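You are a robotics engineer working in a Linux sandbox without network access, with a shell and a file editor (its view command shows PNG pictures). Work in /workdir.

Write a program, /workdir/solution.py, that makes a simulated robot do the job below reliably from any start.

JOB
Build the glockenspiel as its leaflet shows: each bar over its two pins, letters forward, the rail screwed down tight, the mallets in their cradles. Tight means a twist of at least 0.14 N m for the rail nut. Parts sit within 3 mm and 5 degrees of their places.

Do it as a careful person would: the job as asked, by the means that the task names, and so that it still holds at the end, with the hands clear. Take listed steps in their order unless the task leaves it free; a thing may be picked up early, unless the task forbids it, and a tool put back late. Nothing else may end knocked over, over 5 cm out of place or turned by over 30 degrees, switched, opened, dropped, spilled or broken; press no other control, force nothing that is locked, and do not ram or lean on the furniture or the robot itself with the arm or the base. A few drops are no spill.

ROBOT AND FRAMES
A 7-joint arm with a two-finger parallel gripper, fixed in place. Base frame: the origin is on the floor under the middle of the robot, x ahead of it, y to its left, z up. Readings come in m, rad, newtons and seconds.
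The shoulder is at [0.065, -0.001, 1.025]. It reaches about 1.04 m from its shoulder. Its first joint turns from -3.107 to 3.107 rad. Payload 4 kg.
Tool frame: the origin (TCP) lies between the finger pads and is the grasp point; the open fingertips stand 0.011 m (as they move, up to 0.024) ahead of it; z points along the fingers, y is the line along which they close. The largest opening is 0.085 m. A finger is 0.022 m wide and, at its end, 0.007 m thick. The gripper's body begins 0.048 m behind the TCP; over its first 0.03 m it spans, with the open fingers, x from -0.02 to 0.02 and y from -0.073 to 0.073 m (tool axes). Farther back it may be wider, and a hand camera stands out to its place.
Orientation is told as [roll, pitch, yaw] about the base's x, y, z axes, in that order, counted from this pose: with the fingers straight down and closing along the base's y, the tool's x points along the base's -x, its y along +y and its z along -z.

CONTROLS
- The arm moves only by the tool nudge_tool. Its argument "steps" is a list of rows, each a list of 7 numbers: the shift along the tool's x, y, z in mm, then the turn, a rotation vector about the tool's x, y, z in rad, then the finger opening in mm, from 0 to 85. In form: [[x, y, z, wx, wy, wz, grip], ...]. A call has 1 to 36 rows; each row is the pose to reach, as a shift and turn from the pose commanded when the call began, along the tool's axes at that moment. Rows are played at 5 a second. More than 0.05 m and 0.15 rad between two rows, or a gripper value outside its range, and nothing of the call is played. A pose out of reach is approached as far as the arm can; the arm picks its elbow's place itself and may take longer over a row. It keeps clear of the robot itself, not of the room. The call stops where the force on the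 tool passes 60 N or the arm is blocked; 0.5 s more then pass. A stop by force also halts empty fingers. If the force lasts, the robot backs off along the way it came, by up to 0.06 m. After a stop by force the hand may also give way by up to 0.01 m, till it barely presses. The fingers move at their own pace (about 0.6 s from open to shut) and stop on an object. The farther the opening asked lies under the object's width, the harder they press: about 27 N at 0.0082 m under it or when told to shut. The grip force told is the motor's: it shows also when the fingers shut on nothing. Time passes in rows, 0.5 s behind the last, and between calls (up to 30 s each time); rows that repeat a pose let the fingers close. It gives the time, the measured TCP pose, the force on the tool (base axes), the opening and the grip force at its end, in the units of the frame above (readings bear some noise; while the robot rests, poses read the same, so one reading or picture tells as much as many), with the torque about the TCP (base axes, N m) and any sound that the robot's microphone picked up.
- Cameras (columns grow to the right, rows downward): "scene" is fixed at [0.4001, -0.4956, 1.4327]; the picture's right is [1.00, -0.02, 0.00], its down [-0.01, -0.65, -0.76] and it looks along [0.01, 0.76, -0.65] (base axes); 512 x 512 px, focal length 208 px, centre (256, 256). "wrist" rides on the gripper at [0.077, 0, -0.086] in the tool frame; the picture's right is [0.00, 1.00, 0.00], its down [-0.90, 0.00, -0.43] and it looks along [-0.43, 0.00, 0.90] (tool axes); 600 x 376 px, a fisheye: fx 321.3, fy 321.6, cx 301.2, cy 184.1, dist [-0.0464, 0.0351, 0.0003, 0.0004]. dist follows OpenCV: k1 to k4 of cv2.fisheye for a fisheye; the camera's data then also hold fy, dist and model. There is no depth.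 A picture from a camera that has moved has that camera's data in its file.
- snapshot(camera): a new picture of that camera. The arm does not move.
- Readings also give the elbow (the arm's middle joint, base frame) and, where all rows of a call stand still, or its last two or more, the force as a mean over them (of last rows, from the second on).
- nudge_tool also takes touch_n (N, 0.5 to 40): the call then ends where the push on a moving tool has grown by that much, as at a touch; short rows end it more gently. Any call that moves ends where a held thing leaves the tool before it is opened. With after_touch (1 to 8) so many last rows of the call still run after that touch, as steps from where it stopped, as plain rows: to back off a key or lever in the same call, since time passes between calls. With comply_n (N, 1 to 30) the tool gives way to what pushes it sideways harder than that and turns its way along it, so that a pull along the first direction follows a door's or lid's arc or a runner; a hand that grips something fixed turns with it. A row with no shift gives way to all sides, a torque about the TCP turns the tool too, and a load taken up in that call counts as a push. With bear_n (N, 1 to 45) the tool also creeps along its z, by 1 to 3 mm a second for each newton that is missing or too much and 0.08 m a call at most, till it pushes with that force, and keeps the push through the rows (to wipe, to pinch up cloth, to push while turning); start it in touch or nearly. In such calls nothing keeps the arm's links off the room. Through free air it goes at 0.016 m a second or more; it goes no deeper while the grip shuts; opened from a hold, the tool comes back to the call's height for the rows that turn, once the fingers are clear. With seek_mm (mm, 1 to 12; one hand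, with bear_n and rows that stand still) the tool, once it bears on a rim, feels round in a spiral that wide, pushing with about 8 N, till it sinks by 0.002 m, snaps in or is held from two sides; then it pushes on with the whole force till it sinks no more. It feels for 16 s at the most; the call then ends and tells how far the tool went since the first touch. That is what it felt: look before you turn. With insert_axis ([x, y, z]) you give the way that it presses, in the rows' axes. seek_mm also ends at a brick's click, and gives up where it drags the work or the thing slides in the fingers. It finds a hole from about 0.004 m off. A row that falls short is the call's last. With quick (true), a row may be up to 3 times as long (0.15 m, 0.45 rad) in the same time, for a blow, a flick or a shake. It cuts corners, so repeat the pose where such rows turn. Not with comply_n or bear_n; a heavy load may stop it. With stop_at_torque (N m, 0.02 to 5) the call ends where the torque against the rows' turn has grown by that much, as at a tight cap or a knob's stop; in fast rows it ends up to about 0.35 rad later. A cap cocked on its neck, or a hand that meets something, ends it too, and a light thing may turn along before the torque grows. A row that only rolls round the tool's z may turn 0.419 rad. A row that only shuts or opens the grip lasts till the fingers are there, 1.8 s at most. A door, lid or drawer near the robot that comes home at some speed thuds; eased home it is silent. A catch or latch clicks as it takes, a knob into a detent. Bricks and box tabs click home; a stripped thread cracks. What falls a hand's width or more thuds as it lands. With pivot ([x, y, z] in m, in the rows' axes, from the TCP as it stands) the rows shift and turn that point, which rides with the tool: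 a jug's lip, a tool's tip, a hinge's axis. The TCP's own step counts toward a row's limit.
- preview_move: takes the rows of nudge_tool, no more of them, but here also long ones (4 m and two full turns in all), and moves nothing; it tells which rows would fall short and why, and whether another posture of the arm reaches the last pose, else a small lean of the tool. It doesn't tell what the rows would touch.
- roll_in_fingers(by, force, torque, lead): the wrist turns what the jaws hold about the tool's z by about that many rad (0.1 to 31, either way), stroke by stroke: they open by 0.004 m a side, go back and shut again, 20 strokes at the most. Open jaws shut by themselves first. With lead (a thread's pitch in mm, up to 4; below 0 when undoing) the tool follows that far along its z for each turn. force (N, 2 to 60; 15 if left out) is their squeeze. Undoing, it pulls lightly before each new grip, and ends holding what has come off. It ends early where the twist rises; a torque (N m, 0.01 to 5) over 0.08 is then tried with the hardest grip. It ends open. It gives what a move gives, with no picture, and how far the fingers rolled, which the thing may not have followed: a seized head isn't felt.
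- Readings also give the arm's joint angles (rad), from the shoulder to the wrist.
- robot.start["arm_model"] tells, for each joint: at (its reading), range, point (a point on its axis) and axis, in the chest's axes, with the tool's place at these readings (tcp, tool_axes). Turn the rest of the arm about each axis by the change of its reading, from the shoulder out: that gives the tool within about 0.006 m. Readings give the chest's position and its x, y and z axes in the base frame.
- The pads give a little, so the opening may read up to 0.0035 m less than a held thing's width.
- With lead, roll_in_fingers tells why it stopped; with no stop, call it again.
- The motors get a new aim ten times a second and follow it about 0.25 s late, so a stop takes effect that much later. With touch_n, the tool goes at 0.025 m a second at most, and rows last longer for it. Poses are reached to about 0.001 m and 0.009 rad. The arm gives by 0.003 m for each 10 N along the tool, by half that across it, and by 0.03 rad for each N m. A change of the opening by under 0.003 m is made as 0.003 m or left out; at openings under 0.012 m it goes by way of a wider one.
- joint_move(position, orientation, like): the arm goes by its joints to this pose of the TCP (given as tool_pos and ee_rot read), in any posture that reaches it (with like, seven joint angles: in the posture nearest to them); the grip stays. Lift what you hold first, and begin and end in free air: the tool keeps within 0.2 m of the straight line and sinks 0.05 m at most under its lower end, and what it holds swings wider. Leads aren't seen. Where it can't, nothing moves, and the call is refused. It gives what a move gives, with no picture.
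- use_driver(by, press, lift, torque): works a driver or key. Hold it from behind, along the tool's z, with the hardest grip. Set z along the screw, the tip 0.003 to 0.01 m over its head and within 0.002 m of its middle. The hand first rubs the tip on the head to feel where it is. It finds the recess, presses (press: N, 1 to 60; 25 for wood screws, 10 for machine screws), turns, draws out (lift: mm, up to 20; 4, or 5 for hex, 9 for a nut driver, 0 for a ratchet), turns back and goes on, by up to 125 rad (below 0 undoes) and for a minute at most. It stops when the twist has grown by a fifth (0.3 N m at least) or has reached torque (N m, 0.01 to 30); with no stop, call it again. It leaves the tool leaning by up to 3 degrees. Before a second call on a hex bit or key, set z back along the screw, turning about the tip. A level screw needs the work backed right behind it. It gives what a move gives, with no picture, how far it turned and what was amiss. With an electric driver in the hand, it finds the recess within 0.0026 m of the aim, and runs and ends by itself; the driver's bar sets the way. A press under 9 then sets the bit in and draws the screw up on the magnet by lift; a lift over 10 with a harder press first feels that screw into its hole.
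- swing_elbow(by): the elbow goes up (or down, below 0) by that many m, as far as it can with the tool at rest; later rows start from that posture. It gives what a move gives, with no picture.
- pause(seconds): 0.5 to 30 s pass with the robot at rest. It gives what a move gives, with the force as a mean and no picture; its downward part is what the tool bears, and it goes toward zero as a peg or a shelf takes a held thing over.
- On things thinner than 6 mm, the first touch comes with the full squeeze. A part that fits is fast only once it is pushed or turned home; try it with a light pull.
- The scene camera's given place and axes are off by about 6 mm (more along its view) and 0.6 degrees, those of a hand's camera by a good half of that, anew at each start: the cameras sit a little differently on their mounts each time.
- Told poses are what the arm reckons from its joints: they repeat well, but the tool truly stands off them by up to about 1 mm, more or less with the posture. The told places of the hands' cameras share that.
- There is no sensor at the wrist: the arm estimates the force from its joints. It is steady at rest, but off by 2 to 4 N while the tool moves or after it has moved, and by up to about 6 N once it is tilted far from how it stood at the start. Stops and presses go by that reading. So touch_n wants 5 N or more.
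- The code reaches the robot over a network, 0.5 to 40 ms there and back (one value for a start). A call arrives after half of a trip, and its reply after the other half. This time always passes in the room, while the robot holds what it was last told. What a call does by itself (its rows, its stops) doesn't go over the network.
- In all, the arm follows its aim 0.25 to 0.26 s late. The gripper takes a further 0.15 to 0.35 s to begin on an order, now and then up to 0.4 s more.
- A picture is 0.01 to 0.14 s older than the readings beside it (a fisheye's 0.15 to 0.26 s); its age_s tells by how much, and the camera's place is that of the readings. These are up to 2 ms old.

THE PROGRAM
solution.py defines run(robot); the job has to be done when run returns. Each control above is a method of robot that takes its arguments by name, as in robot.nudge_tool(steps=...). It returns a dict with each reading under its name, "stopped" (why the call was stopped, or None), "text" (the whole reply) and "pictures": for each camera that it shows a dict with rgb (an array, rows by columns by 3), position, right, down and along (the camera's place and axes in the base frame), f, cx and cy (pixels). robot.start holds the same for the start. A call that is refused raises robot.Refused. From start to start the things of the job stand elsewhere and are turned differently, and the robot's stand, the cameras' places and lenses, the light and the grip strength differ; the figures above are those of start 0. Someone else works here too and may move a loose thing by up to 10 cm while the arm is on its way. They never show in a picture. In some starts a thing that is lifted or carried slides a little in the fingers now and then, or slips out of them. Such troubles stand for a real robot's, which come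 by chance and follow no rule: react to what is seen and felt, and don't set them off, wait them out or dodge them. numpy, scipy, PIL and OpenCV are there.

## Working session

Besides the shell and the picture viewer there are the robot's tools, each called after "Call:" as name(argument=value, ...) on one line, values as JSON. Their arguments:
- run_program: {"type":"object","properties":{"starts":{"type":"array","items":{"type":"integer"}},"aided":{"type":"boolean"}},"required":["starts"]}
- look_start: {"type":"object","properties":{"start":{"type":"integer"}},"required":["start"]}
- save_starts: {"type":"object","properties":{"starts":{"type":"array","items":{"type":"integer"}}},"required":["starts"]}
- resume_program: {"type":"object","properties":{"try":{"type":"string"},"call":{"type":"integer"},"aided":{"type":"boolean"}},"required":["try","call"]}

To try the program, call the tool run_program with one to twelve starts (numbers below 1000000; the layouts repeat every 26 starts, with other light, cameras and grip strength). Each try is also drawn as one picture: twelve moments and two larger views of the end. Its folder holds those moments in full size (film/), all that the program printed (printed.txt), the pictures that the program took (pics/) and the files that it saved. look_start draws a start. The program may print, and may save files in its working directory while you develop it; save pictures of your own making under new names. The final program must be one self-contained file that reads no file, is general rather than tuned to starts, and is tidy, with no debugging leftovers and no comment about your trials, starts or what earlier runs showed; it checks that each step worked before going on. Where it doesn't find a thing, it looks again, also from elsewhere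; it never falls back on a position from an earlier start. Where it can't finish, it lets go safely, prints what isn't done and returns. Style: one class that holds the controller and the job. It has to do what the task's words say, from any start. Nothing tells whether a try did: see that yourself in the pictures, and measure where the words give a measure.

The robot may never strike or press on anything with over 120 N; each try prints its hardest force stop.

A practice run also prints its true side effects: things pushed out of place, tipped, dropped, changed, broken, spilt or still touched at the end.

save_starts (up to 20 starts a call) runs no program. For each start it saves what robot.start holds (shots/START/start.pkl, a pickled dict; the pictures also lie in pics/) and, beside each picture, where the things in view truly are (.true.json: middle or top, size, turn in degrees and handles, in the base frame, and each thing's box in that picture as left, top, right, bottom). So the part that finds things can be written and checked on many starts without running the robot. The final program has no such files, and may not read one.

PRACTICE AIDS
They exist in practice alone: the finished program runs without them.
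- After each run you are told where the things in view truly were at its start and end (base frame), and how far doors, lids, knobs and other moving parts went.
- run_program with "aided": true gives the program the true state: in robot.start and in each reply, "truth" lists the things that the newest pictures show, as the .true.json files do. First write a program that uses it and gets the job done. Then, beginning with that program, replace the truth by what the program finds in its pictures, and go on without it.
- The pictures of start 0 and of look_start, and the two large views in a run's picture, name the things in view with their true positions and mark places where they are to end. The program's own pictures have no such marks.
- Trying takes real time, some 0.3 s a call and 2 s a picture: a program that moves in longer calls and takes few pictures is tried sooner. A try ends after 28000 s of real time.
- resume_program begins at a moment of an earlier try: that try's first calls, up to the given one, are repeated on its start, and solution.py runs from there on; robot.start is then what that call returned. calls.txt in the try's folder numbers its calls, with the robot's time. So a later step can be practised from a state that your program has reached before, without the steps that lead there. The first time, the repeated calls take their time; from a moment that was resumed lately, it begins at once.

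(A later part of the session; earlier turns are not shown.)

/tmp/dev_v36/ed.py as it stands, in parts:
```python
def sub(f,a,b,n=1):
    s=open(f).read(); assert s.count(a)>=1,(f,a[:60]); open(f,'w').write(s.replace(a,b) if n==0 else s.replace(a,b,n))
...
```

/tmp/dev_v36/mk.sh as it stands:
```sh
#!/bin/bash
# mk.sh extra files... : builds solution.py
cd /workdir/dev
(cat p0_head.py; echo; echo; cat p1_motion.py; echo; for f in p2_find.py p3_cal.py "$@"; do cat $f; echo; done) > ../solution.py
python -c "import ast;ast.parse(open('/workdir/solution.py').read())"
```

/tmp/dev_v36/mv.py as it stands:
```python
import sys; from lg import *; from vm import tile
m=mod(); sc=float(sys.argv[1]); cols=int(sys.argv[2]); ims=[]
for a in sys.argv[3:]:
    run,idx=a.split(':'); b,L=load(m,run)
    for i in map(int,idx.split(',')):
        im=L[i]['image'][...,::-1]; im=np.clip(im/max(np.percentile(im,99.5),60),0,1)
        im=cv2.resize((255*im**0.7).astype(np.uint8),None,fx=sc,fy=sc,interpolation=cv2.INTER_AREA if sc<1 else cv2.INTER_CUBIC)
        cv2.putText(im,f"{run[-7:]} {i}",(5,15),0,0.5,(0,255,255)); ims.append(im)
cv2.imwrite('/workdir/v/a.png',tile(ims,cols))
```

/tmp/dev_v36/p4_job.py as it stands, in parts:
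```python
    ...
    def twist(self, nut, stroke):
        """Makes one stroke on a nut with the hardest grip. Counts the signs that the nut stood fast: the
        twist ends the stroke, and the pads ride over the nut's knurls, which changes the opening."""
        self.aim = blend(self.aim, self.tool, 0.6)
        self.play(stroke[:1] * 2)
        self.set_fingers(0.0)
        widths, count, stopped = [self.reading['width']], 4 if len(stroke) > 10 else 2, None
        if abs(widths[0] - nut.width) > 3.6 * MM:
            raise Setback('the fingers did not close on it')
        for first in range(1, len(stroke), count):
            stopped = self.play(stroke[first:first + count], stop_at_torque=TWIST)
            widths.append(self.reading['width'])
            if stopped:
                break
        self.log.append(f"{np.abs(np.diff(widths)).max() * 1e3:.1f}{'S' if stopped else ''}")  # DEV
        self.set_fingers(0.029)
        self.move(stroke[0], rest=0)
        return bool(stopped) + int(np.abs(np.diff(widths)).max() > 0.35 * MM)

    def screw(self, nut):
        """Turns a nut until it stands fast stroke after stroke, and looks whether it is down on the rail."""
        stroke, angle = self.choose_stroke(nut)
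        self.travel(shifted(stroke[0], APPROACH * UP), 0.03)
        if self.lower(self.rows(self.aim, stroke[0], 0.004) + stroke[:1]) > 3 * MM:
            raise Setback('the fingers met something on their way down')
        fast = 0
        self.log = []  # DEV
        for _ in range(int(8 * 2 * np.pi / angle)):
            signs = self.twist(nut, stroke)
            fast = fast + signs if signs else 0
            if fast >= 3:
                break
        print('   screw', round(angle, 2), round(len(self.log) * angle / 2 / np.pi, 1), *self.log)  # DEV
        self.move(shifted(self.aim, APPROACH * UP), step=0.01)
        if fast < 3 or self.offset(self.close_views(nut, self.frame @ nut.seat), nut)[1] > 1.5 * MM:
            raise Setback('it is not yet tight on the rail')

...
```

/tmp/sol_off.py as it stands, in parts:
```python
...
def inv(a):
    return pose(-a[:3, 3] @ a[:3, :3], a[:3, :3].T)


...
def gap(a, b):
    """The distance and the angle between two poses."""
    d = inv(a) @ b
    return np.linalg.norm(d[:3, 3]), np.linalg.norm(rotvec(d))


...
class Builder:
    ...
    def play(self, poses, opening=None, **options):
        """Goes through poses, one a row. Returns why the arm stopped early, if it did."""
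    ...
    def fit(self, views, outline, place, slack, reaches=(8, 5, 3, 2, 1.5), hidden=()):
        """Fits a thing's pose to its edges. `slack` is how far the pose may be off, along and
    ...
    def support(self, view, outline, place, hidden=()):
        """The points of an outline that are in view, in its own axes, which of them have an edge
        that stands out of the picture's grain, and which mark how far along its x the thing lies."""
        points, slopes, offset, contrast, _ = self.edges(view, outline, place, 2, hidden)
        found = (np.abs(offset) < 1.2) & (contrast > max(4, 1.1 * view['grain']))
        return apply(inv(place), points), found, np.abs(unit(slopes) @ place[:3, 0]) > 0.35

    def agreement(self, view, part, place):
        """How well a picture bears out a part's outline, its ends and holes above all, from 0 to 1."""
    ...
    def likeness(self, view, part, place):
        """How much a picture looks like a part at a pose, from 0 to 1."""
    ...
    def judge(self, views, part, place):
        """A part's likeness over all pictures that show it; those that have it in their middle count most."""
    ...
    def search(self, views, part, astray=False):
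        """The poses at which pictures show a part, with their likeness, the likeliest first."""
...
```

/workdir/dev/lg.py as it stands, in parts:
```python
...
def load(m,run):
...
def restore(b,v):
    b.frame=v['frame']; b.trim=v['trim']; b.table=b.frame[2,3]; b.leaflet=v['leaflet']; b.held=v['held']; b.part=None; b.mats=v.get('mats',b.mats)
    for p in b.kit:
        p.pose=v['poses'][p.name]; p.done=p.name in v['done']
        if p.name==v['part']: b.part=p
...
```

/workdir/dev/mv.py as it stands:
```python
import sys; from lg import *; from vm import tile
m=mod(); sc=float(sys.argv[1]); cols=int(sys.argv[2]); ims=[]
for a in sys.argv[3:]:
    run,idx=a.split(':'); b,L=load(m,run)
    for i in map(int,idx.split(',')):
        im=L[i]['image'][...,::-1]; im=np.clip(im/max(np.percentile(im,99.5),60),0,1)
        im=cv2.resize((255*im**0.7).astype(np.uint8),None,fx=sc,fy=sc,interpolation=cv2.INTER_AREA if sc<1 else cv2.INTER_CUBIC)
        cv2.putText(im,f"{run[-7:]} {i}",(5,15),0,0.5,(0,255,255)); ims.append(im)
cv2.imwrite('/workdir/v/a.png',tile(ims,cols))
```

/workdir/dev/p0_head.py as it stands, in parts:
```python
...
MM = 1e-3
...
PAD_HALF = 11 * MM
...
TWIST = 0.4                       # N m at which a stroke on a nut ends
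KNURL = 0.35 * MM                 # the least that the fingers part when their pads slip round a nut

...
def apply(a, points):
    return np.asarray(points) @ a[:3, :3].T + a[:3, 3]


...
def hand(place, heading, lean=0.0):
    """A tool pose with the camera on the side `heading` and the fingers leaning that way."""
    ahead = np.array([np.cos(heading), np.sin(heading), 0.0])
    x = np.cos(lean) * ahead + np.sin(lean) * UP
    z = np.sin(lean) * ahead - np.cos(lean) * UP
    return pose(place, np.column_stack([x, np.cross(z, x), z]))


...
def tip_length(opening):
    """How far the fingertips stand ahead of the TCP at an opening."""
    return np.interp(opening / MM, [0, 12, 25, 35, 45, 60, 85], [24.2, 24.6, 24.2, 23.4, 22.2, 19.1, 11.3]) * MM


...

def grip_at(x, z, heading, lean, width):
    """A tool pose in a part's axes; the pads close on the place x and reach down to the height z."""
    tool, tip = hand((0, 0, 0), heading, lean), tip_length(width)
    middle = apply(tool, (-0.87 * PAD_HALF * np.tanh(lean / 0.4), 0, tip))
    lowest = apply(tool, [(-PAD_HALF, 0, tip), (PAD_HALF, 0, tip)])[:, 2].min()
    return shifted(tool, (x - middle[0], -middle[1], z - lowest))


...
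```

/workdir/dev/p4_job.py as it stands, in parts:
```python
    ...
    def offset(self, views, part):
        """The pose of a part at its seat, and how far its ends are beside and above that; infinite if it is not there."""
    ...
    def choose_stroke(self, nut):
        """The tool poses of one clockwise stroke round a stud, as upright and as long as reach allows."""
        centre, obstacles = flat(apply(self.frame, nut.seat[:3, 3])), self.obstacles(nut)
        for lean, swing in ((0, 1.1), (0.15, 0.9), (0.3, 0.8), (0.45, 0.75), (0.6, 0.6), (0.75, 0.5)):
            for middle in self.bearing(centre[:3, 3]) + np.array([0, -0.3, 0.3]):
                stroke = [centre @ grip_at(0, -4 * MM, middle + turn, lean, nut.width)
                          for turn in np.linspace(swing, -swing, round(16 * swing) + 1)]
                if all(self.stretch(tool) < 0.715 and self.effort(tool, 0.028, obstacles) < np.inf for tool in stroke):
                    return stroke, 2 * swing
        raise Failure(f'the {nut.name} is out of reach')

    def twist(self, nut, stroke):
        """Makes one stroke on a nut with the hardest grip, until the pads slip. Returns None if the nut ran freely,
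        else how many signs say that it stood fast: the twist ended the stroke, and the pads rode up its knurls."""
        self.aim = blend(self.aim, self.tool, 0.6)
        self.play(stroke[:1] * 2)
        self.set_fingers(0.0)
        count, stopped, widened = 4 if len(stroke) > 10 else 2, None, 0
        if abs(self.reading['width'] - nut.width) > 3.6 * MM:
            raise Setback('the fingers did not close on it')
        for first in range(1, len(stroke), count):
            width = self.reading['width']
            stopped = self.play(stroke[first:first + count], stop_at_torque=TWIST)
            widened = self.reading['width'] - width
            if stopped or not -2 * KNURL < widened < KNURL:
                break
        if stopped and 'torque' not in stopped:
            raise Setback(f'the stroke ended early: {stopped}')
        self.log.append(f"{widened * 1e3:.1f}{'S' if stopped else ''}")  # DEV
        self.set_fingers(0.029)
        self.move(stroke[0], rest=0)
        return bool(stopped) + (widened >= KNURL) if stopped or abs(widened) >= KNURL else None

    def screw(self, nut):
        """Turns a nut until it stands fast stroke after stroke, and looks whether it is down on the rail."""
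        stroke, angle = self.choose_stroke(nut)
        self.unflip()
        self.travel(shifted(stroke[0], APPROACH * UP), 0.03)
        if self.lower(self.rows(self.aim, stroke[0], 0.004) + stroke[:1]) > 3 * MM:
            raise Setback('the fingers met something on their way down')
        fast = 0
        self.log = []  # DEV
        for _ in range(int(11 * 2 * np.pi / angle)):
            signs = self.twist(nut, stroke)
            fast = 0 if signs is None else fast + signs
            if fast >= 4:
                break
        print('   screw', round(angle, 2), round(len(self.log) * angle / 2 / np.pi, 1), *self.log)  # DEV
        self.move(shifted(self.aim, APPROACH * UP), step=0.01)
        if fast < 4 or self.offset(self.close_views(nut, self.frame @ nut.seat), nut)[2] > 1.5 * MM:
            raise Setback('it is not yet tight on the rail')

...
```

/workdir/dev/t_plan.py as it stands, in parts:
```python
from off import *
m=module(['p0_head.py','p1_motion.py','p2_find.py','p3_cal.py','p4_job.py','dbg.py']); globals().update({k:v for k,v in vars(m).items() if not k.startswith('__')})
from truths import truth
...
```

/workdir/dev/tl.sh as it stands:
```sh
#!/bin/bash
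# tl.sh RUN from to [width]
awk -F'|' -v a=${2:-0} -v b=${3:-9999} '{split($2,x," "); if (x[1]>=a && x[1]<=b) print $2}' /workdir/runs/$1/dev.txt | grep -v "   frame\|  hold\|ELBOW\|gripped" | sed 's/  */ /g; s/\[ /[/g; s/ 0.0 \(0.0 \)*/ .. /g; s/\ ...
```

```bash
cd /workdir/dev; cat ed.py; python - <<'E'
from ed import *
sub('p0_head.py','''def grip_at(x, z, heading, lean, width):
    """A tool pose in a part's axes; the pads close on the place x and reach down to the height z."""
    tool, tip = hand((0, 0, 0), heading, lean), tip_length(width)
    middle = apply(tool, (-0.87 * PAD_HALF * np.tanh(lean / 0.4), 0, tip))''','''def grip_at(x, z, heading, lean, width, corner=0.87):
    """A tool pose in a part's axes; the pads reach down to the height z and close on the place x,
    which lies that far toward their lower corner when they lean."""
    tool, tip = hand((0, 0, 0), heading, lean), tip_length(width)
    middle = apply(tool, (-corner * PAD_HALF * np.tanh(lean / 0.4), 0, tip))''')
sub('p4_job.py','grip_at(0, -4 * MM, middle + turn, lean, nut.width)','grip_at(0, -4 * MM, middle + turn, lean, nut.width, corner=0.3)')
sub('p4_job.py','''        """Makes one stroke on a nut with the hardest grip, until the pads slip. Returns None if the nut ran freely,
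        else how many signs say that it stood fast: the twist ended the stroke, and the pads rode up its knurls."""''','''        """Makes one stroke on a nut with the hardest grip. Counts the signs that the nut stood fast: the
        twist ends the stroke, or the pads slip and ride up its knurls, which widens the opening."""''')
sub('p4_job.py','''        count, stopped, widened = 4 if len(stroke) > 10 else 2, None, 0
        if abs(self.reading['width'] - nut.width) > 3.6 * MM:''','''        narrowest, count = self.reading['width'], 4 if len(stroke) > 10 else 2
        if abs(narrowest - nut.width) > 3.6 * MM:''')
sub('p4_job.py','''            width = self.reading['width']
            stopped = self.play(stroke[first:first + count], stop_at_torque=TWIST)
            widened = self.reading['width'] - width
            if stopped or not -2 * KNURL < widened < KNURL:
                break
''','''            stopped = self.play(stroke[first:first + count], stop_at_torque=TWIST)
            narrowest = min(narrowest, self.reading['width'])
            knurls = min(2, int((self.reading['width'] - narrowest) / KNURL))
            if stopped or knurls:
                break
''')
sub('p4_job.py','''self.log.append(f"{widened * 1e3:.1f}{'S' if stopped else ''}")''','''self.log.append(f"{(self.reading['width'] - narrowest) * 1e3:.1f}{'S' if stopped else ''}")''')
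sub('p4_job.py','return bool(stopped) + (widened >= KNURL) if stopped or abs(widened) >= KNURL else None','return bool(stopped) + knurls')
sub('p4_job.py','fast = 0 if signs is None else fast + signs','fast = fast + signs if signs else 0')
sub('p0_head.py','KNURL = 0.35 * MM                 # the least','KNURL = 0.34 * MM                 # the least')
E
./tl.sh 054_start70 50 75 170
```

```text
def sub(f,a,b,n=1):
    s=open(f).read(); assert s.count(a)>=1,(f,a[:60]); open(f,'w').write(s.replace(a,b) if n==0 else s.replace(a,b,n))
def between(f,a,b,new):
    s=open(f).read(); i=s.index(a); j=s.index(b,i) if b else len(s); open(f,'w').write(s[:i]+new+s[j:])
50 sits blue bar 1 [0.51 0.56 0.29] [0.1 -0.22 0.41] 0.97
51 purple bar seen put [307 -78 17 ] [0. 0 84] 0.96 tool [308 -78 71] [-179 0.11 84] 0.038000000000000006
53 sink 0.4 [-0.09 0.37 6.2 ] [0.13 -0.22 -0.24] 
54 sits purple bar 1 [-0.61 0.6 -0.42] [-0.3 -0.39 -0.02] 0.92
55 pink bar seen put [-319 -59 17 ] [0. 0 87] 0.78 tool [-320 -59 71] [-179 -0.11 87 ] 0.038000000000000006
55 The pink bar: TEST DROP.
58 pink bar examined [-156 -9.88 56] [-23 4.33 91 ] [0. 0.12 0.09] EDGE
64 pink bar examined [-174 -25 2.5 ] [0 0 89] [0.95] 
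64 slides []
64 The pink bar: there was no room for the fingers.
68 pink bar examined [-174 -25 2.5 ] [0 0 89] [0.95] 
68 slides []
68 The pink bar: there was no room for the fingers.
72 pink bar examined [-175 -25 2.5 ] [0 0 89] [0.95] 
72 slides []
72 The pink bar: there was no room for the fingers.
```

```bash
cd /workdir/dev; python mv.py 1 2 054_start70:62,63,64 054_start68:118; cat py.sh; sed -n 1,80p t_set.py
```

```text
#!/bin/bash
cd /workdir/dev; (echo "from t_set import *"; echo "import builtins; P=builtins.print; np.set_printoptions(precision=2)"; cat) > /tmp/a_$$.py; PYTHONPATH=/workdir/dev:$PYTHONPATH OMP_NUM_THREADS=1 OPENBLAS_NUM_THREADS=1 python -u -W ignore /tmp/a_$$.py; rm /tmp/a_$$.py
from lg import *
m=mod(); globals().update({k:v for k,v in vars(m).items() if not k.startswith('__') and k!='load'}); np.set_printoptions(suppress=True,precision=1,linewidth=200)
rng=np.random.default_rng(0)
def triples(L,tag):
    i=0
    while i<len(L)-2:
        if all(tag in L[i+k]['tags'][:3] for k in range(3)): yield i; i+=3
        else: i+=1
def tp(V,p):
    for v in V:
        for t in v['truth'] or []:
            if t['name']=='tone bar' and abs(t['size'][1]-p.length)<0.001: return flat(np.array(t['centre'])+UP*0.0005,np.radians(t['yaw'])+np.pi/2)
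if __name__=='__main__':
  for run,name,idx in (('026_start4','teal bar',(58,63,68,73)),('026_start4','yellow bar',(46,)),('026_start0','yellow bar',(26,30)),('026_start3','red bar',(18,22))):
    b,L=load(m,run); p=[p for p in b.kit if p.name==name][0]
    for i in idx:
        V=L[i:i+3]; restore(b,V[0]); T=tp(V,p); out=''
        for cr in (False,True):
            m.CR[0]=cr; R=[]
            for k in range(8):
                g=T@pose(rng.normal(size=3)*(2,2,3)*MM,rng.normal(size=3)*(0.05,0.02,0.02))
                P,s=b.fit(V,p.outline,g,(6,5,8,120,100,60),(14,10,7,5,3,2,1.5)); R.append((s*100,(P[2,3]-T[2,3])*1e3,np.degrees(rotvec(inv(T)@P)[0])))
            R=np.array(sorted(R)); out+=f" | {R[-1]} {R[4]} {R[0]} lvl {b.fit(V,p.outline,T,(3,3,0,0,0,30),(5,3,2,1.5))[1]:.2f}"
        print(name[:3],i,round((T[2,3]-b.table)*1e3,1),out)
def dry(b):
    def mv(*c,**k): b.aim=c[-1]; b.n=len(c)
    b.lift_elbow=lambda:None; b.move=mv; b.set_fingers=lambda o:setattr(b,"opening",o); b.__class__=type('Dry',(m.Builder,),{'tool':property(lambda s:s.aim)})
def stocked(pat='0[2-9][0-9]*'):
    seen=set()
    for run in [os.path.basename(r) for r in sorted(glob.glob('/workdir/runs/'+pat))[::-1] if os.path.exists(r+'/log.pkl')]:
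        s=int(run.split('start')[-1])%26
        if s in seen: continue
        try: b,L=load(m,run)
        except Exception: continue
        ia=[i for i,v in enumerate(L) if v['tags'][0]=='approach']
        if not ia or L[0]['tags'][0]!='find_frame' or any(L[ia[0]]['poses'][p.name] is None for p in b.kit[:8]): continue
        seen.add(s); restore(b,L[ia[0]]); dry(b); yield run,b,L
```

View /workdir/v/a.png

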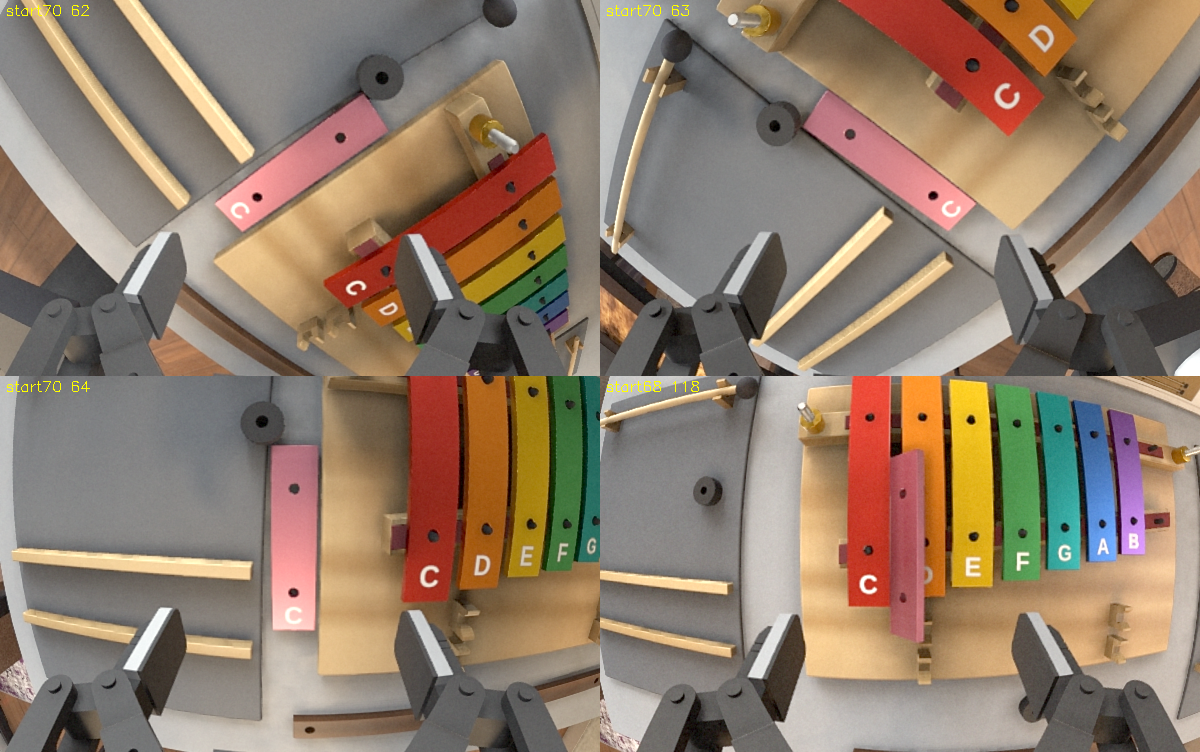

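```bash
cd /workdir/dev; ./tl.sh 054_start68 69 135 150 | cut -c1-150 | head -40; echo; ./tl.sh 054_start68 170 190 150 | head; echo; ./tl.sh 054_start71 116 150 | head -12; echo; ./tl.sh 054_start72 58 100 | grep -i "blue\|The" | head -20; echo; ./tl.sh 054_start73 17 83 | head
```

```text
69 pink bar seen put [-340 -62 17 ] [0 0. 87] 1.0 tool [-341 -63 73] [179 -17 87 ] 0.038000000000000006
69 The pink bar: TEST DROP.
72 pink bar examined [-86 9.47 44] [37 -2.18 89] [0. 0.31 0.06] EDGE
78 pink bar examined [-87 -11 44] [39 -0.18 89] [0.93] EDGE
79 pink bar seen roll_over [-86 -11 43] [-39 0.07 -90] .. tool [-70 -57 94] [-140 -0.4 90] 0.018000000000000002
79 The pink bar: it is not where it was.
83 pink bar examined [-87 -12 44] [-39 0.22 -90] [0.88] EDGE
84 pink bar seen roll_over [-86 -7.35 43] [-39 -0.42 -90] .. tool [-72 -56 94] [-140 -0.11 89] 0.018000000000000002
84 The pink bar: it is not where it was.
88 pink bar examined [-87 -11 43] [-39 0.23 -90] [0.89] EDGE
89 pink bar seen roll_over [-85 -14 42] [-39 -1.84 -92] .. tool [-71 -56 94] [140 0.17 -89] 0.018000000000000002
89 The pink bar: it is not where it was.
93 pink bar examined [-86 -11 44] [-39 0.47 -89] [0.96] EDGE
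94 pink bar seen roll_over [-86 -11 43] [-39 -0.15 -90] .. tool [-71 -56 94] [140 0.23 -89] 0.018000000000000002
94 The pink bar: it is not where it was.
98 pink bar examined [-86 -11 44] [-38 0.39 -90] [0.96] EDGE
99 pink bar seen roll_over [-86 -13 43] [-38 1.43 -88] .. tool [-70 -61 96] [-138 -20 73 ] 0.018000000000000002
99 The pink bar: it is not where it was.
103 pink bar examined [-86 -11 43] [-37 0.28 -90] [0.96] EDGE
104 pink bar seen roll_over [-84 -8.22 42] [-37 0.2 -90] .. tool [-72 -56 94] [-142 -0.11 89] 0.018000000000000002
104 The pink bar: it is not where it was.
108 pink bar examined [-87 -11 44] [-39 0.29 -90] [0.86] EDGE
109 pink bar seen roll_over [-85 -11 43] [-39 1.14 -89] .. tool [-69 -59 96] [-137 -19 72] 0.018000000000000002
109 The pink bar: it is not where it was.
113 pink bar examined [-86 -11 44 ] [-39 0.29 -90] [0.91] EDGE
114 pink bar seen roll_over [-86 -10 44] [-39 0.19 -90] .. tool [-71 -56 94] [141 0. -90] 0.018000000000000002
114 The pink bar: it is not where it was.
118 pink bar examined [-86 -12 44] [-38 0.41 -90 ] [0.96] EDGE
119 pink bar seen roll_over [-86 -12 44] [-38 0.41 -90 ] 0.6 tool [-68 31 98] [-140 -13 79] 0.01
119 The pink bar: the fingers met something on their way down.
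123 pink bar examined [-84 -11 41] [-65 0.08 -90] [0.97] EDGE
124 pink bar seen lay_down [-84 -12 42] [-65 0.1 -90 ] 1.0 tool [-84 -34 95] [-179 -0.23 89] 0.018000000000000002
124 The pink bar: the fingers did not close on it.
128 pink bar examined [-84 -12 41] [-65 0.93 -90] [0.96] EDGE
129 pink bar seen lay_down [-84 -12 41] [65 -0.61 89] 0.97 tool [-84 9.29 96] [180 -1.09 89 ] 0.018000000000000002
129 The pink bar: the fingers met something on their way down.
133 pink bar examined [-86 -13 41] [77 -0.04 89] [0.97] EDGE
134 pink bar seen lay_down [-86 -13 41] [77 0.68 89] 0.98 tool [-86 -47 96] [179 -0.11 89] 0.018000000000000002
134 The pink bar: the fingers did not close on it.

173 pink bar examined [-93 -16 39] [-89 0.11 85] [0.93] EDGE
174 pink bar seen lay_down [-93 -16 40 ] [89 1.58 -94] 0.99 tool [-97 -61 94] [179 -8.48 85] 0.018000000000000002
174 The pink bar: the fingers did not close on it.
178 pink bar examined [-84 -19 43] [-17 -0.19 79] [0.14 0.95 0.95] 
179 pink bar seen lay_down [-84 -19 43] [17 0.21 -100 ] 1.0 tool [-98 -62 96] [162 8.02 76] 0.038000000000000006
179 laid t 849 tool [-286 9.34 30] [179 8.37 177] F [-0.1, -0.1, -0.9] T [0.06, 0.11, 0.09] w 0.0253 28 []
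183 pink bar examined [-331 10 7.5 ] [0 0. -2.17] [0.95] 
184 pink bar seen tip_over [-331 11 7.5 ] [0. 0. 177] 0.64 tool [-277 8.7 60] [180 -51 177] 0.038000000000000006
184 laid t 897 tool [-325 11 99] [-179 59 -2.29] F [-2.1, -1.3, -1.0] T [0.1, 0.0, -0.27] w 0.0248 27 []
188 pink bar examined [-323 11 7.5 ] [0. 0 -1.9] [0.95] 

116 right nut seen put [272 171 6. ] [0 0. 43] 0.95 tool [271 165 59] [-180 -35 92] 0.027
116 The right nut: TEST DROP.
119 right nut examined [172 79 11 ] [0. 0. 55] [0. 0. 0. 0.54 0.54] EDGE
122 right nut examined [172 80 11 ] [0 0 53] [0.41 0. 0. ] EDGE
128 right nut examined [-0.61 55 28] [4.48 -2.58 44] [0. 0.25] 
131 right nut examined [62 56 28] [28 -29 36] [0. 0.19 0.44] 
144 right nut examined [-468 -208 11 ] [0. 0. 144] [0.07 0.28 0.25] EDGE
147 right nut examined [172 80 11 ] [0. 0. 52] [0.36 0. 0.03] EDGE

58 blue bar seen put [-215 -118 17 ] [0. 0. 97] 0.82 tool [-215 -118 71] [-179 0. 97] 0.038000000000000006
58 The blue bar: TEST DROP.
61 blue bar examined [33 32 42] [-11 -0.4 89] [0.16 0.95 0.95] 
64 sits blue bar 3 [-0.62 0.05 0.87] [0.03 -1.48 0.65] 0.48
69 The pink bar: TEST DROP.
82 sits blue bar 3 [-0.93 -0.47 4.38] [-1.46 0.45 0.1 ] 0.57
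85 sits blue bar 3 [-1.51 -0.48 1.96] [-0.14 -3.02 -1.01] 0.5
88 blue bar examined [33 32 42] [-11 -0.4 89] [0.07 0.96 0.96] 
91 sits blue bar 3 [-1.12 -0.2 1.61] [-0.03 -0.95 0.22] 0.48
94 sits blue bar 3 [-1.46 -0.48 4.83] [-1.13 0.52 -0.02] 0.55
97 sits blue bar 3 [-1.41 -0.2 0.87] [-0.16 -2.75 0.32] 0.51
100 sits blue bar 3 [-1.29 0.1 5.9 ] [-0.26 -2.48 0.92] 0.45
100 Stopped: the bars do not stay in their places.
100 Not done: blue bar, rail, left nut, right nut, rear mallet, front mallet.

17 red bar seen put [-296 -56 17 ] [0. 0 87] 1.0 tool [-296 -57 71] [180 -0.11 88] 0.038000000000000006
17 The red bar: TEST DROP.
20 red bar examined [-52 68 17 ] [25 0.04 179] [0. 0.37 0.25] EDGE
26 red bar examined [-66 68 40] [19 -0.35 179] [0.5 0.42 0.39] EDGE
29 red bar examined [-68 69 42] [19 0.03 -179] [0.45 0.06 0.05 0.37 0.36] EDGE
42 red bar examined [-4.4 63 42] [-28 0.04 179] [0.37 0.41 0.53] EDGE
45 red bar examined [-5. 64 34] [-18 -0.26 179] [0.22] EDGE
48 red bar examined [-89 71 17 ] [12 -0.45 -179 ] [0.2 0.35 0.36] EDGE
61 red bar examined [68 72 16] [14 -1.28 -179] [0. 0.31 0.28] EDGE
64 red bar examined [60 69 21] [4.7 -0.68 -179] [0. 0.5 0.51] EDGE
```

```bash
cd /workdir/dev; python mv.py 0.8 3 054_start71:117,121,122 054_start72:62,64,85 054_start73:19,21,23; ./py.sh <<'E'
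for run in ('054_start71','054_start73'):
    L=pickle.load(open(f'/workdir/runs/{run}/log.pkl','rb')); F=L[-1]['frame']; seen={}
    for i,v in enumerate(L):
        if i<(117 if '71' in run else 18): continue
        for t in v['truth'] or []:
            if 'nut' in t['name'] and '71' in run or t['name']=='tone bar' and t['size'][1]>0.148:
                k=(t['name'],*np.round(apply(inv(F),t['centre'])*1e3),round(t['yaw']))
                seen.setdefault(k,[]).append(i)
    for k,v in seen.items(): P(run,np.array(k[1:]),v[:30])
E
```

```text
054_start71 [-109.   27.   33.  -45.] [117, 118, 119, 120, 121, 122, 123, 124, 125, 126, 127, 128, 129, 130, 131, 132, 133, 134, 135, 136, 137, 138, 139, 140, 141, 142, 143, 144, 145, 146]
054_start71 [172.  80.  10. -83.] [117, 118, 119, 120, 121, 122, 123, 124, 125, 126, 127, 129, 130, 131, 132, 133, 134, 135, 136, 137, 138, 139, 141, 145, 146, 147, 148, 149, 150, 151]
054_start71 [-146.   68.   56. -121.] [119, 120, 121, 123, 124, 125, 127, 128, 129, 131, 132, 133, 134, 135, 136, 137, 138, 139, 140, 141, 142, 145, 146, 147, 148, 152, 153, 155, 156, 157]
054_start73 [-184.    1.    2.  -52.] [18, 19, 20, 21, 22, 23, 24, 25, 26, 27, 28, 29, 30, 31, 32, 33, 34, 35, 36, 37, 38, 39, 40, 41, 42, 43, 44, 45, 46, 47]
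```

View /workdir/v/a.png

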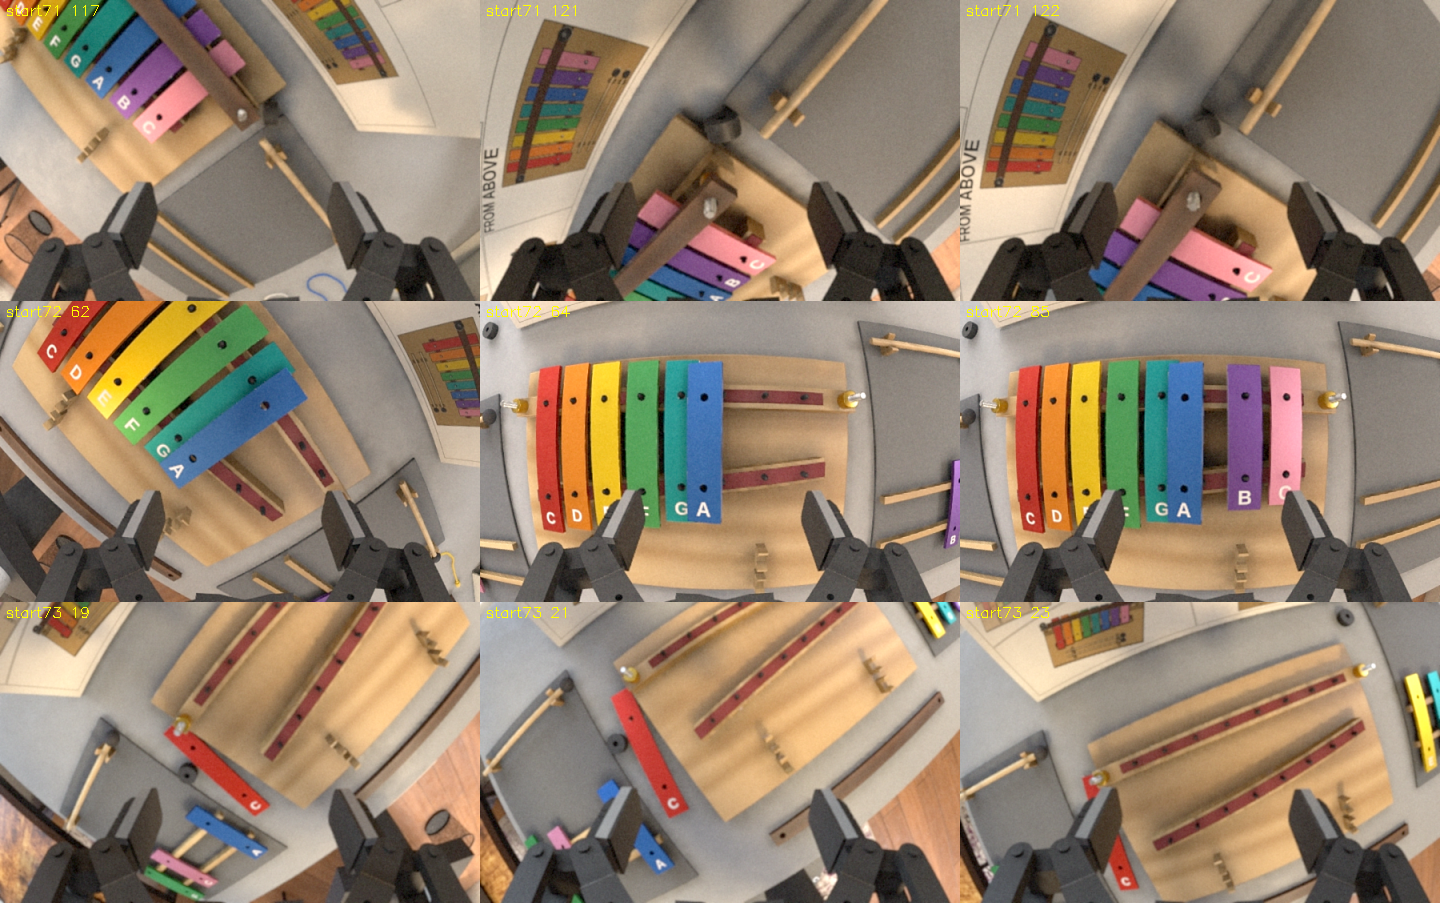

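```bash
cd /workdir/dev; awk -F'|' '{split($2,x," "); if (x[1]>=119 && x[1]<=175) print $2}' ../runs/054_start68/dev.txt | grep "gripped" | cut -c1-130; ./py.sh <<'E'
import re,collections
S=collections.defaultdict(list)
for f in glob.glob('/workdir/runs/0[45]*/dev.txt'):
    for l in open(f):
        r=re.search(r'sits (\w+ )?(bar|rail|nut|mallet) (\d) \[(.*?)\] \[(.*?)\] ([\d.]+)',l)
        if r: S[r[2],r[3]].append((float(r[6]),np.abs(np.array(r[4].split(),float)).max(),f.split('/')[-2],l.split('|')[1].split()[0]))
for k,v in sorted(S.items()):
    v=sorted(x for x in v if x[0]>=0.45 and x[1]<(9 if k[0]=='nut' else 3.5)); P(k,len(v),[(a,c[:3]+'_'+c[9:],d) for a,b,c,d in v[:12]],np.percentile([x[0] for x in v],[5,25,50]))
E
```

```text
124    gripped 0.0 21.5 [1.35 4.27 0.17] [-0.   -0.25 -0.22] 1.7
134    gripped 0.0 17.5 [ 0.54 -0.71 -0.15] [-0.12 -0.02  0.12] 1.7
139    gripped 0.0 21.1 [-0.1  -0.47 -0.19] [-0.17 -0.09  0.21] 0.3
149    gripped 0.0 17.5 [ 0.25 -1.69  0.07] [ 0.11 -0.11 -0.11] 1.9
154    gripped 0.0 18.2 [ 0.43 -1.46  0.83] [ 0.   -0.16 -0.06] 1.6
164    gripped 0.0 23.4 [ 0.04 -0.11  0.29] [-0.    0.1   0.13] 0.7
174    gripped 0.0 20.3 [ 0.14 -0.16  0.01] [-0.12  0.32  0.19] -0.3
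('bar', '1') 353 [(0.88, '050_53', '58'), (0.9, '052_62', '55'), (0.9, '051_56', '77'), (0.91, '049_49', '40'), (0.91, '053_65', '153'), (0.91, '052_57', '53'), (0.92, '054_71', '65'), (0.92, '051_54', '40'), (0.92, '041_41', '32'), (0.92, '046_48', '93'), (0.92, '054_70', '54'), (0.92, '049_49', '44')] [0.93 0.95 0.96]
('bar', '3') 376 [(0.48, '054_72', '64'), (0.48, '054_72', '91'), (0.5, '054_72', '85'), (0.51, '054_72', '97'), (0.55, '052_60', '71'), (0.58, '054_72', '100'), (0.6, '052_60', '71'), (0.62, '052_60', '71'), (0.63, '049_49', '53'), (0.63, '051_56', '80'), (0.64, '052_60', '71'), (0.66, '053_66', '145')] [0.72 0.83 0.88]
('mallet', '3') 115 [(0.45, '052_62', '134'), (0.45, '050_45', '245'), (0.47, '050_45', '226'), (0.47, '052_62', '105'), (0.48, '052_62', '119'), (0.49, '052_62', '122'), (0.51, '052_62', '131'), (0.52, '052_62', '128'), (0.53, '050_45', '245'), (0.55, '052_59', '97'), (0.58, '052_64', '148'), (0.59, '052_59', '100')] [0.5  0.68 0.78]
('nut', '1') 21 [(0.67, '041_52', '107'), (0.72, '041_42', '74'), (0.75, '041_43', '76'), (0.78, '041_41', '74'), (0.79, '041_19', '96'), (0.83, '047_63', '48'), (0.83, '046_63', '126'), (0.84, '044_19', '3'), (0.84, '042_19', '2'), (0.86, '046_48', '170'), (0.86, '046_49', '172'), (0.86, '041_52', '97')] [0.72 0.83 0.86]
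('nut', '3') 170 [(0.6, '041_42', '77'), (0.62, '051_56', '117'), (0.64, '054_69', '173'), (0.66, '050_45', '186'), (0.67, '054_68', '251'), (0.67, '050_45', '132'), (0.67, '054_69', '118'), (0.68, '052_59', '85'), (0.68, '053_67', '140'), (0.69, '054_69', '185'), (0.69, '053_67', '166'), (0.69, '050_45', '156')] [0.68 0.77 0.83]
('rail', '3') 49 [(0.49, '053_66', '185'), (0.52, '053_66', '201'), (0.53, '053_66', '196'), (0.56, '053_66', '207'), (0.57, '053_66', '168'), (0.57, '053_66', '163'), (0.58, '053_66', '174'), (0.59, '053_66', '212'), (0.62, '053_66', '190'), (0.64, '053_66', '218'), (0.75, '052_62', '72'), (0.77, '052_59', '61')] [0.54 0.79 0.85]
```

```bash
cd /workdir/dev; for f in ../runs/0[345]*/dev.txt; do awk -v f=$(basename $(dirname $f)) '/ seen /{s=$0} /gripped/{split($0,a," "); if (a[3]<0.012 && s !~ /mallet/) print f, substr(s,1,100), "=>", a[3], a[4], $NF}' $f; done | sed 's/  */ /g' | cut -c1-170 | tail -30; grep -h -A1 "mallet seen" ../runs/05*/dev.txt | grep gripped | awk '{print $3,$4}' | sort | uniq -c | sort -k2 | awk '{printf "%s/%s ",$2,$3}' | cut -c1-500
```

```text
032_start25 358|84 rail seen [ -17.36 -157.06 9. ] [ 0. -0. -171.35] 0.87 tool [ 60.51 -145.4 62 => 0.0 11.2 -0.1
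032_start25 392|88 rail seen [ -15.25 -169.49 4.28] [ 15.54 0.57 -172.27] 0.82 tool [ 60.79 -154.02 57 => 0.0 11.1 1.8
032_start25 490|106 rail seen [ 55.45 -157.81 5.4 ] [ 15.78 0.83 -173.99] 0.79 tool [ 133.35 -144.56 5 => 0.0 11.6 0.7
036_start23 675|79 right nut seen put [309.93 255.56 13.67] [ 0.67 -0.58 39.99] 1.0 tool [308.53 243.45 64.55] => 0.0 16.7 0.9
053_start53 334|60 green bar seen put [-91.12 0.05 40.01] [ 0.22 -0.3 81.78] 0.89 tool [-90.61 -1.05 93.8 => 0.0 12.1 -0.4
053_start66 141|29 orange bar seen lay_down [ 0.68 13.3 44.86] [-89.88 2.46 89.59] 0.95 tool [ 1.38 14.54 94 => 0.0048 33.3 0.1
053_start66 221|50 orange bar seen roll_over [ 1.66 13.4 44.05] [-0.03 -0.05 89.35] 1.0 tool [ 1.29 14.1 99.92 => 0.0048 32.9 -0.2
053_start66 982|175 rail seen put [-1.15 71.41 45.17] [-0.32 -0.49 0.64] 0.61 tool [-78.95 67.77 98.02] [-179 => 0.0 25.8 1.4
053_start66 1188|219 rail seen put [ 0.2 73.38 45.07] [-0.1 -0.47 2.26] 0.62 tool [-92.84 68.24 98.42] [-18 => 0.0 29.4 3.3
054_start68 579|124 pink bar seen lay_down [-84.69 -12.08 42.19] [-65.15 0.1 -90. ] 1.0 tool [-84.1 -34.7 => 0.0 21.5 1.7
054_start68 627|134 pink bar seen lay_down [-86.8 -13.5 41.57] [77.11 0.68 89.42] 0.98 tool [-86.92 -47.7 => 0.0 17.5 1.7
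054_start68 650|139 pink bar seen lay_down [-92.92 -14.07 39.3 ] [89.48 -0.5 81.8 ] 1.0 tool [-99.49 -59.22 9 => 0.0 21.1 0.3
054_start68 697|149 pink bar seen lay_down [-92.07 -12.51 40.8 ] [90.1 -0.81 90.46] 0.96 tool [-92.74 20.42 => 0.0 17.5 1.9
054_start68 721|154 pink bar seen lay_down [-93.54 -11.4 40.89] [ 89.62 0.86 -88.9 ] 0.9 tool [-94.21 20.51 => 0.0 18.2 1.6
054_start68 766|164 pink bar seen lay_down [-93.81 -15.93 37.67] [89.84 1.59 92.53] 0.83 tool [-92.09 -60.57 => 0.0 23.4 0.7
054_start68 811|174 pink bar seen lay_down [-93.41 -16.51 40.1 ] [ 89.49 1.58 -94.72] 0.99 tool [-97.02 -61.2 => 0.0 20.3 -0.3
0.0/12.7 0.0066/25.5 0.0066/25.7 0.0066/29.2 0.0066/29.3 0.0066/42.7 0.0066/43.5 0.0067/20.5 0.0067/20.9 0.0067/21.1 0.0067/21.2 0.0067/21.4 0.0067/21.5 0.0067/21.6 0.0067/21.7 0.0067/21.9 0.0067/22.7 0.0067/30.5 0.0067/30.6 0.0067/31.3 0.0067/31.6 0.0068/32.4 0.0068/32.8 0.0068/33.6 0.0068/33.7 0.0068/33.8 0.0068/33.9 0.0068/34.0 0.0068/34.1 0.0068/34.2 0.0068/34.3 0.0068/34.4 0.0068/34.6 0.0068/34.7 0.0068/37.0 0.0068/37.8 0.0068/40.7 0.0068/40.9 0.0068/41.0 0.0068/41.2 0.0068/41.3 0.0068/41.4
```

```bash
cd /workdir/dev; python mv.py 0.8 3 054_start68:79,124,139,127,137,143
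```

```text
(no output)
```

View /workdir/v/a.png

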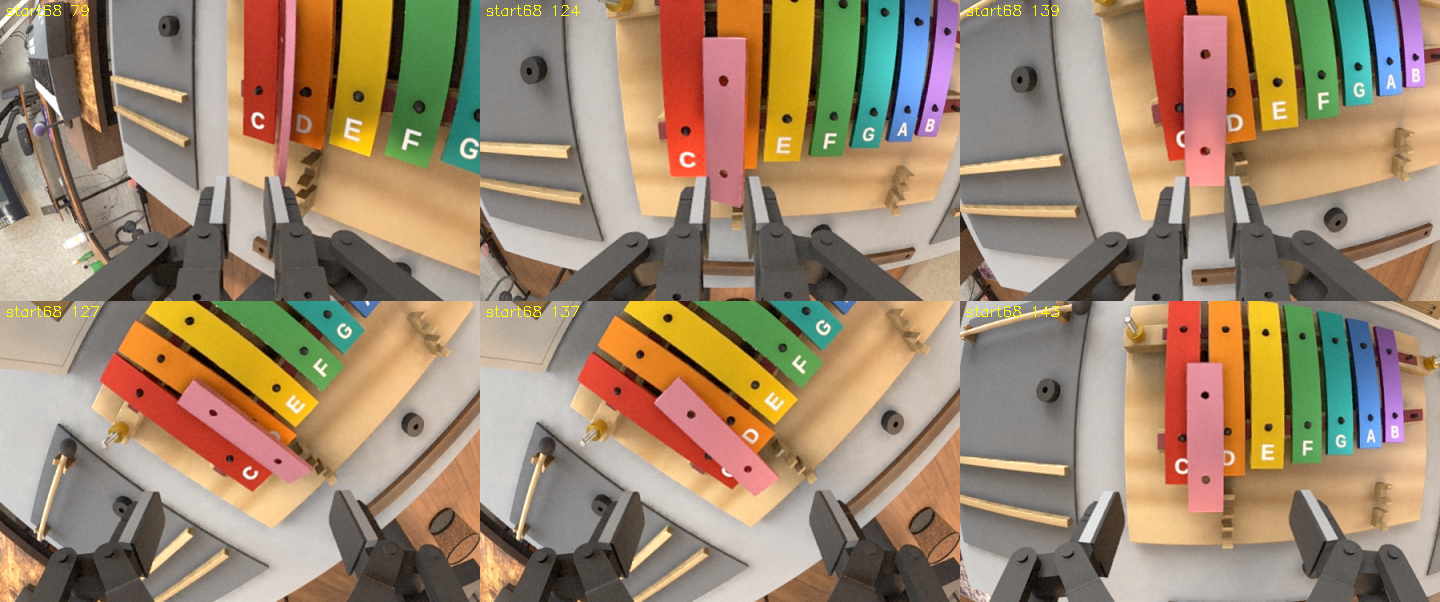

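```bash
cd /workdir/dev; ./mk.sh p4_job.py dbg.py; ./py.sh <<'E'
b,L=load(m,'054_start68'); p=b.kit[7]
for i in (79,84,89,94,99,104,109,114,119):
    v=L[i]; restore(b,v); vars(p).update(p.forms[1])
    pl,s=b.fit([v],p.outline,p.pose,(4,4,0,0,0,40),(10,7,5,3,2,1.5))
    pts,found,cw=b.support(v,p.outline,pl)
    P(i,round(s,2),round(b.agreement(v,p,pl),2),round(b.likeness(v,p,pl),2),len(found),cw.sum(),round(found.mean(),2),np.array(gap(pl,p.pose))*1e3)
import io,contextlib
def both(b,V,p):
    restore(b,V[0]); 
    with contextlib.redirect_stdout(io.StringIO()) as f: pl,*e=b.offset(V,p)
    return float(f.getvalue().split()[-1]),round(b.judge(V,p,pl),2)
b,L=load(m,'054_start72'); p=b.kit[5]
P('false',[both(b,L[i-2:i+1],p) for i in (64,82,85,91,94,97,100)])
P('true',[both(b,L[80:83],q) for q in b.kit[:8]])
for run,i in (('052_start60',71),('049_start49',53),('051_start56',80),('053_start66',145)):
    b,L=load(m,run); P(run,L[i]['tags'][:3],[both(b,L[i-2:i+1],q) for q in b.kit[:8]])
E
```

```text
79 0.77 0.0 0.0 80 0 0.61 [0.97 3.14]
84 0.66 0.0 0.0 82 0 0.6 [ 4.77 17.59]
89 0.77 0.0 0.0 22 0 0.73 [ 3.69 56.29]
94 0.9 0.0 0.0 20 0 0.95 [ 0.8  17.31]
99 0.68 0.0 0.0 77 0 0.73 [ 2.06 29.35]
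104 0.54 0.0 0.0 82 0 0.29 [4.46 2.27]
109 0.49 0.0 0.0 77 0 0.39 [ 1.73 23.21]
114 0.79 0.0 0.0 19 0 0.95 [0.9  2.79]
119 0.0 0.6 0.0 10 10 0.6 [0. 0.]
false [(0.48, np.float64(0.09)), (0.54, np.float64(0.15)), (0.5, np.float64(0.12)), (0.51, np.float64(0.14)), (0.57, np.float64(0.13)), (0.5, np.float64(0.14)), (0.43, np.float64(0.14))]
true [(0.97, np.float64(0.9)), (0.93, np.float64(0.89)), (0.92, np.float64(0.93)), (0.86, np.float64(0.95)), (0.74, np.float64(0.79)), (0.54, np.float64(0.15)), (0.95, np.float64(0.92)), (0.88, np.float64(0.89))]
052_start60 ['look_at', 'close_views', 'complete'] [(0.62, np.float64(0.83)), (0.54, np.float64(0.86)), (0.72, np.float64(0.93)), (0.72, np.float64(0.89)), (0.6, np.float64(0.91)), (0.73, np.float64(0.95)), (0.64, np.float64(0.89)), (0.72, np.float64(0.89))]
049_start49 ['look_at', 'close_views', 'complete'] [(0.92, np.float64(0.85)), (0.93, np.float64(0.89)), (0.82, np.float64(0.89)), (0.74, np.float64(0.95)), (0.63, np.float64(0.89)), (0.79, np.float64(0.93)), (0.73, np.float64(0.9)), (0.74, np.float64(0.9))]
051_start56 ['look_at', 'close_views', 'complete'] [(0.64, np.float64(0.64)), (0.94, np.float64(0.84)), (0.89, np.float64(0.89)), (0.9, np.float64(0.94)), (0.8, np.float64(0.92)), (0.9, np.float64(0.91)), (0.83, np.float64(0.87)), (0.88, np.float64(0.87))]
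053_start66 ['look_at', 'close_views', 'complete'] [(0.65, np.float64(0.87)), (0.73, np.float64(0.89)), (0.76, np.float64(0.9)), (0.91, np.float64(0.95)), (0.73, np.float64(0.89)), (0.78, np.float64(0.9)), (0.82, np.float64(0.91)), (0.89, np.float64(0.89))]
```

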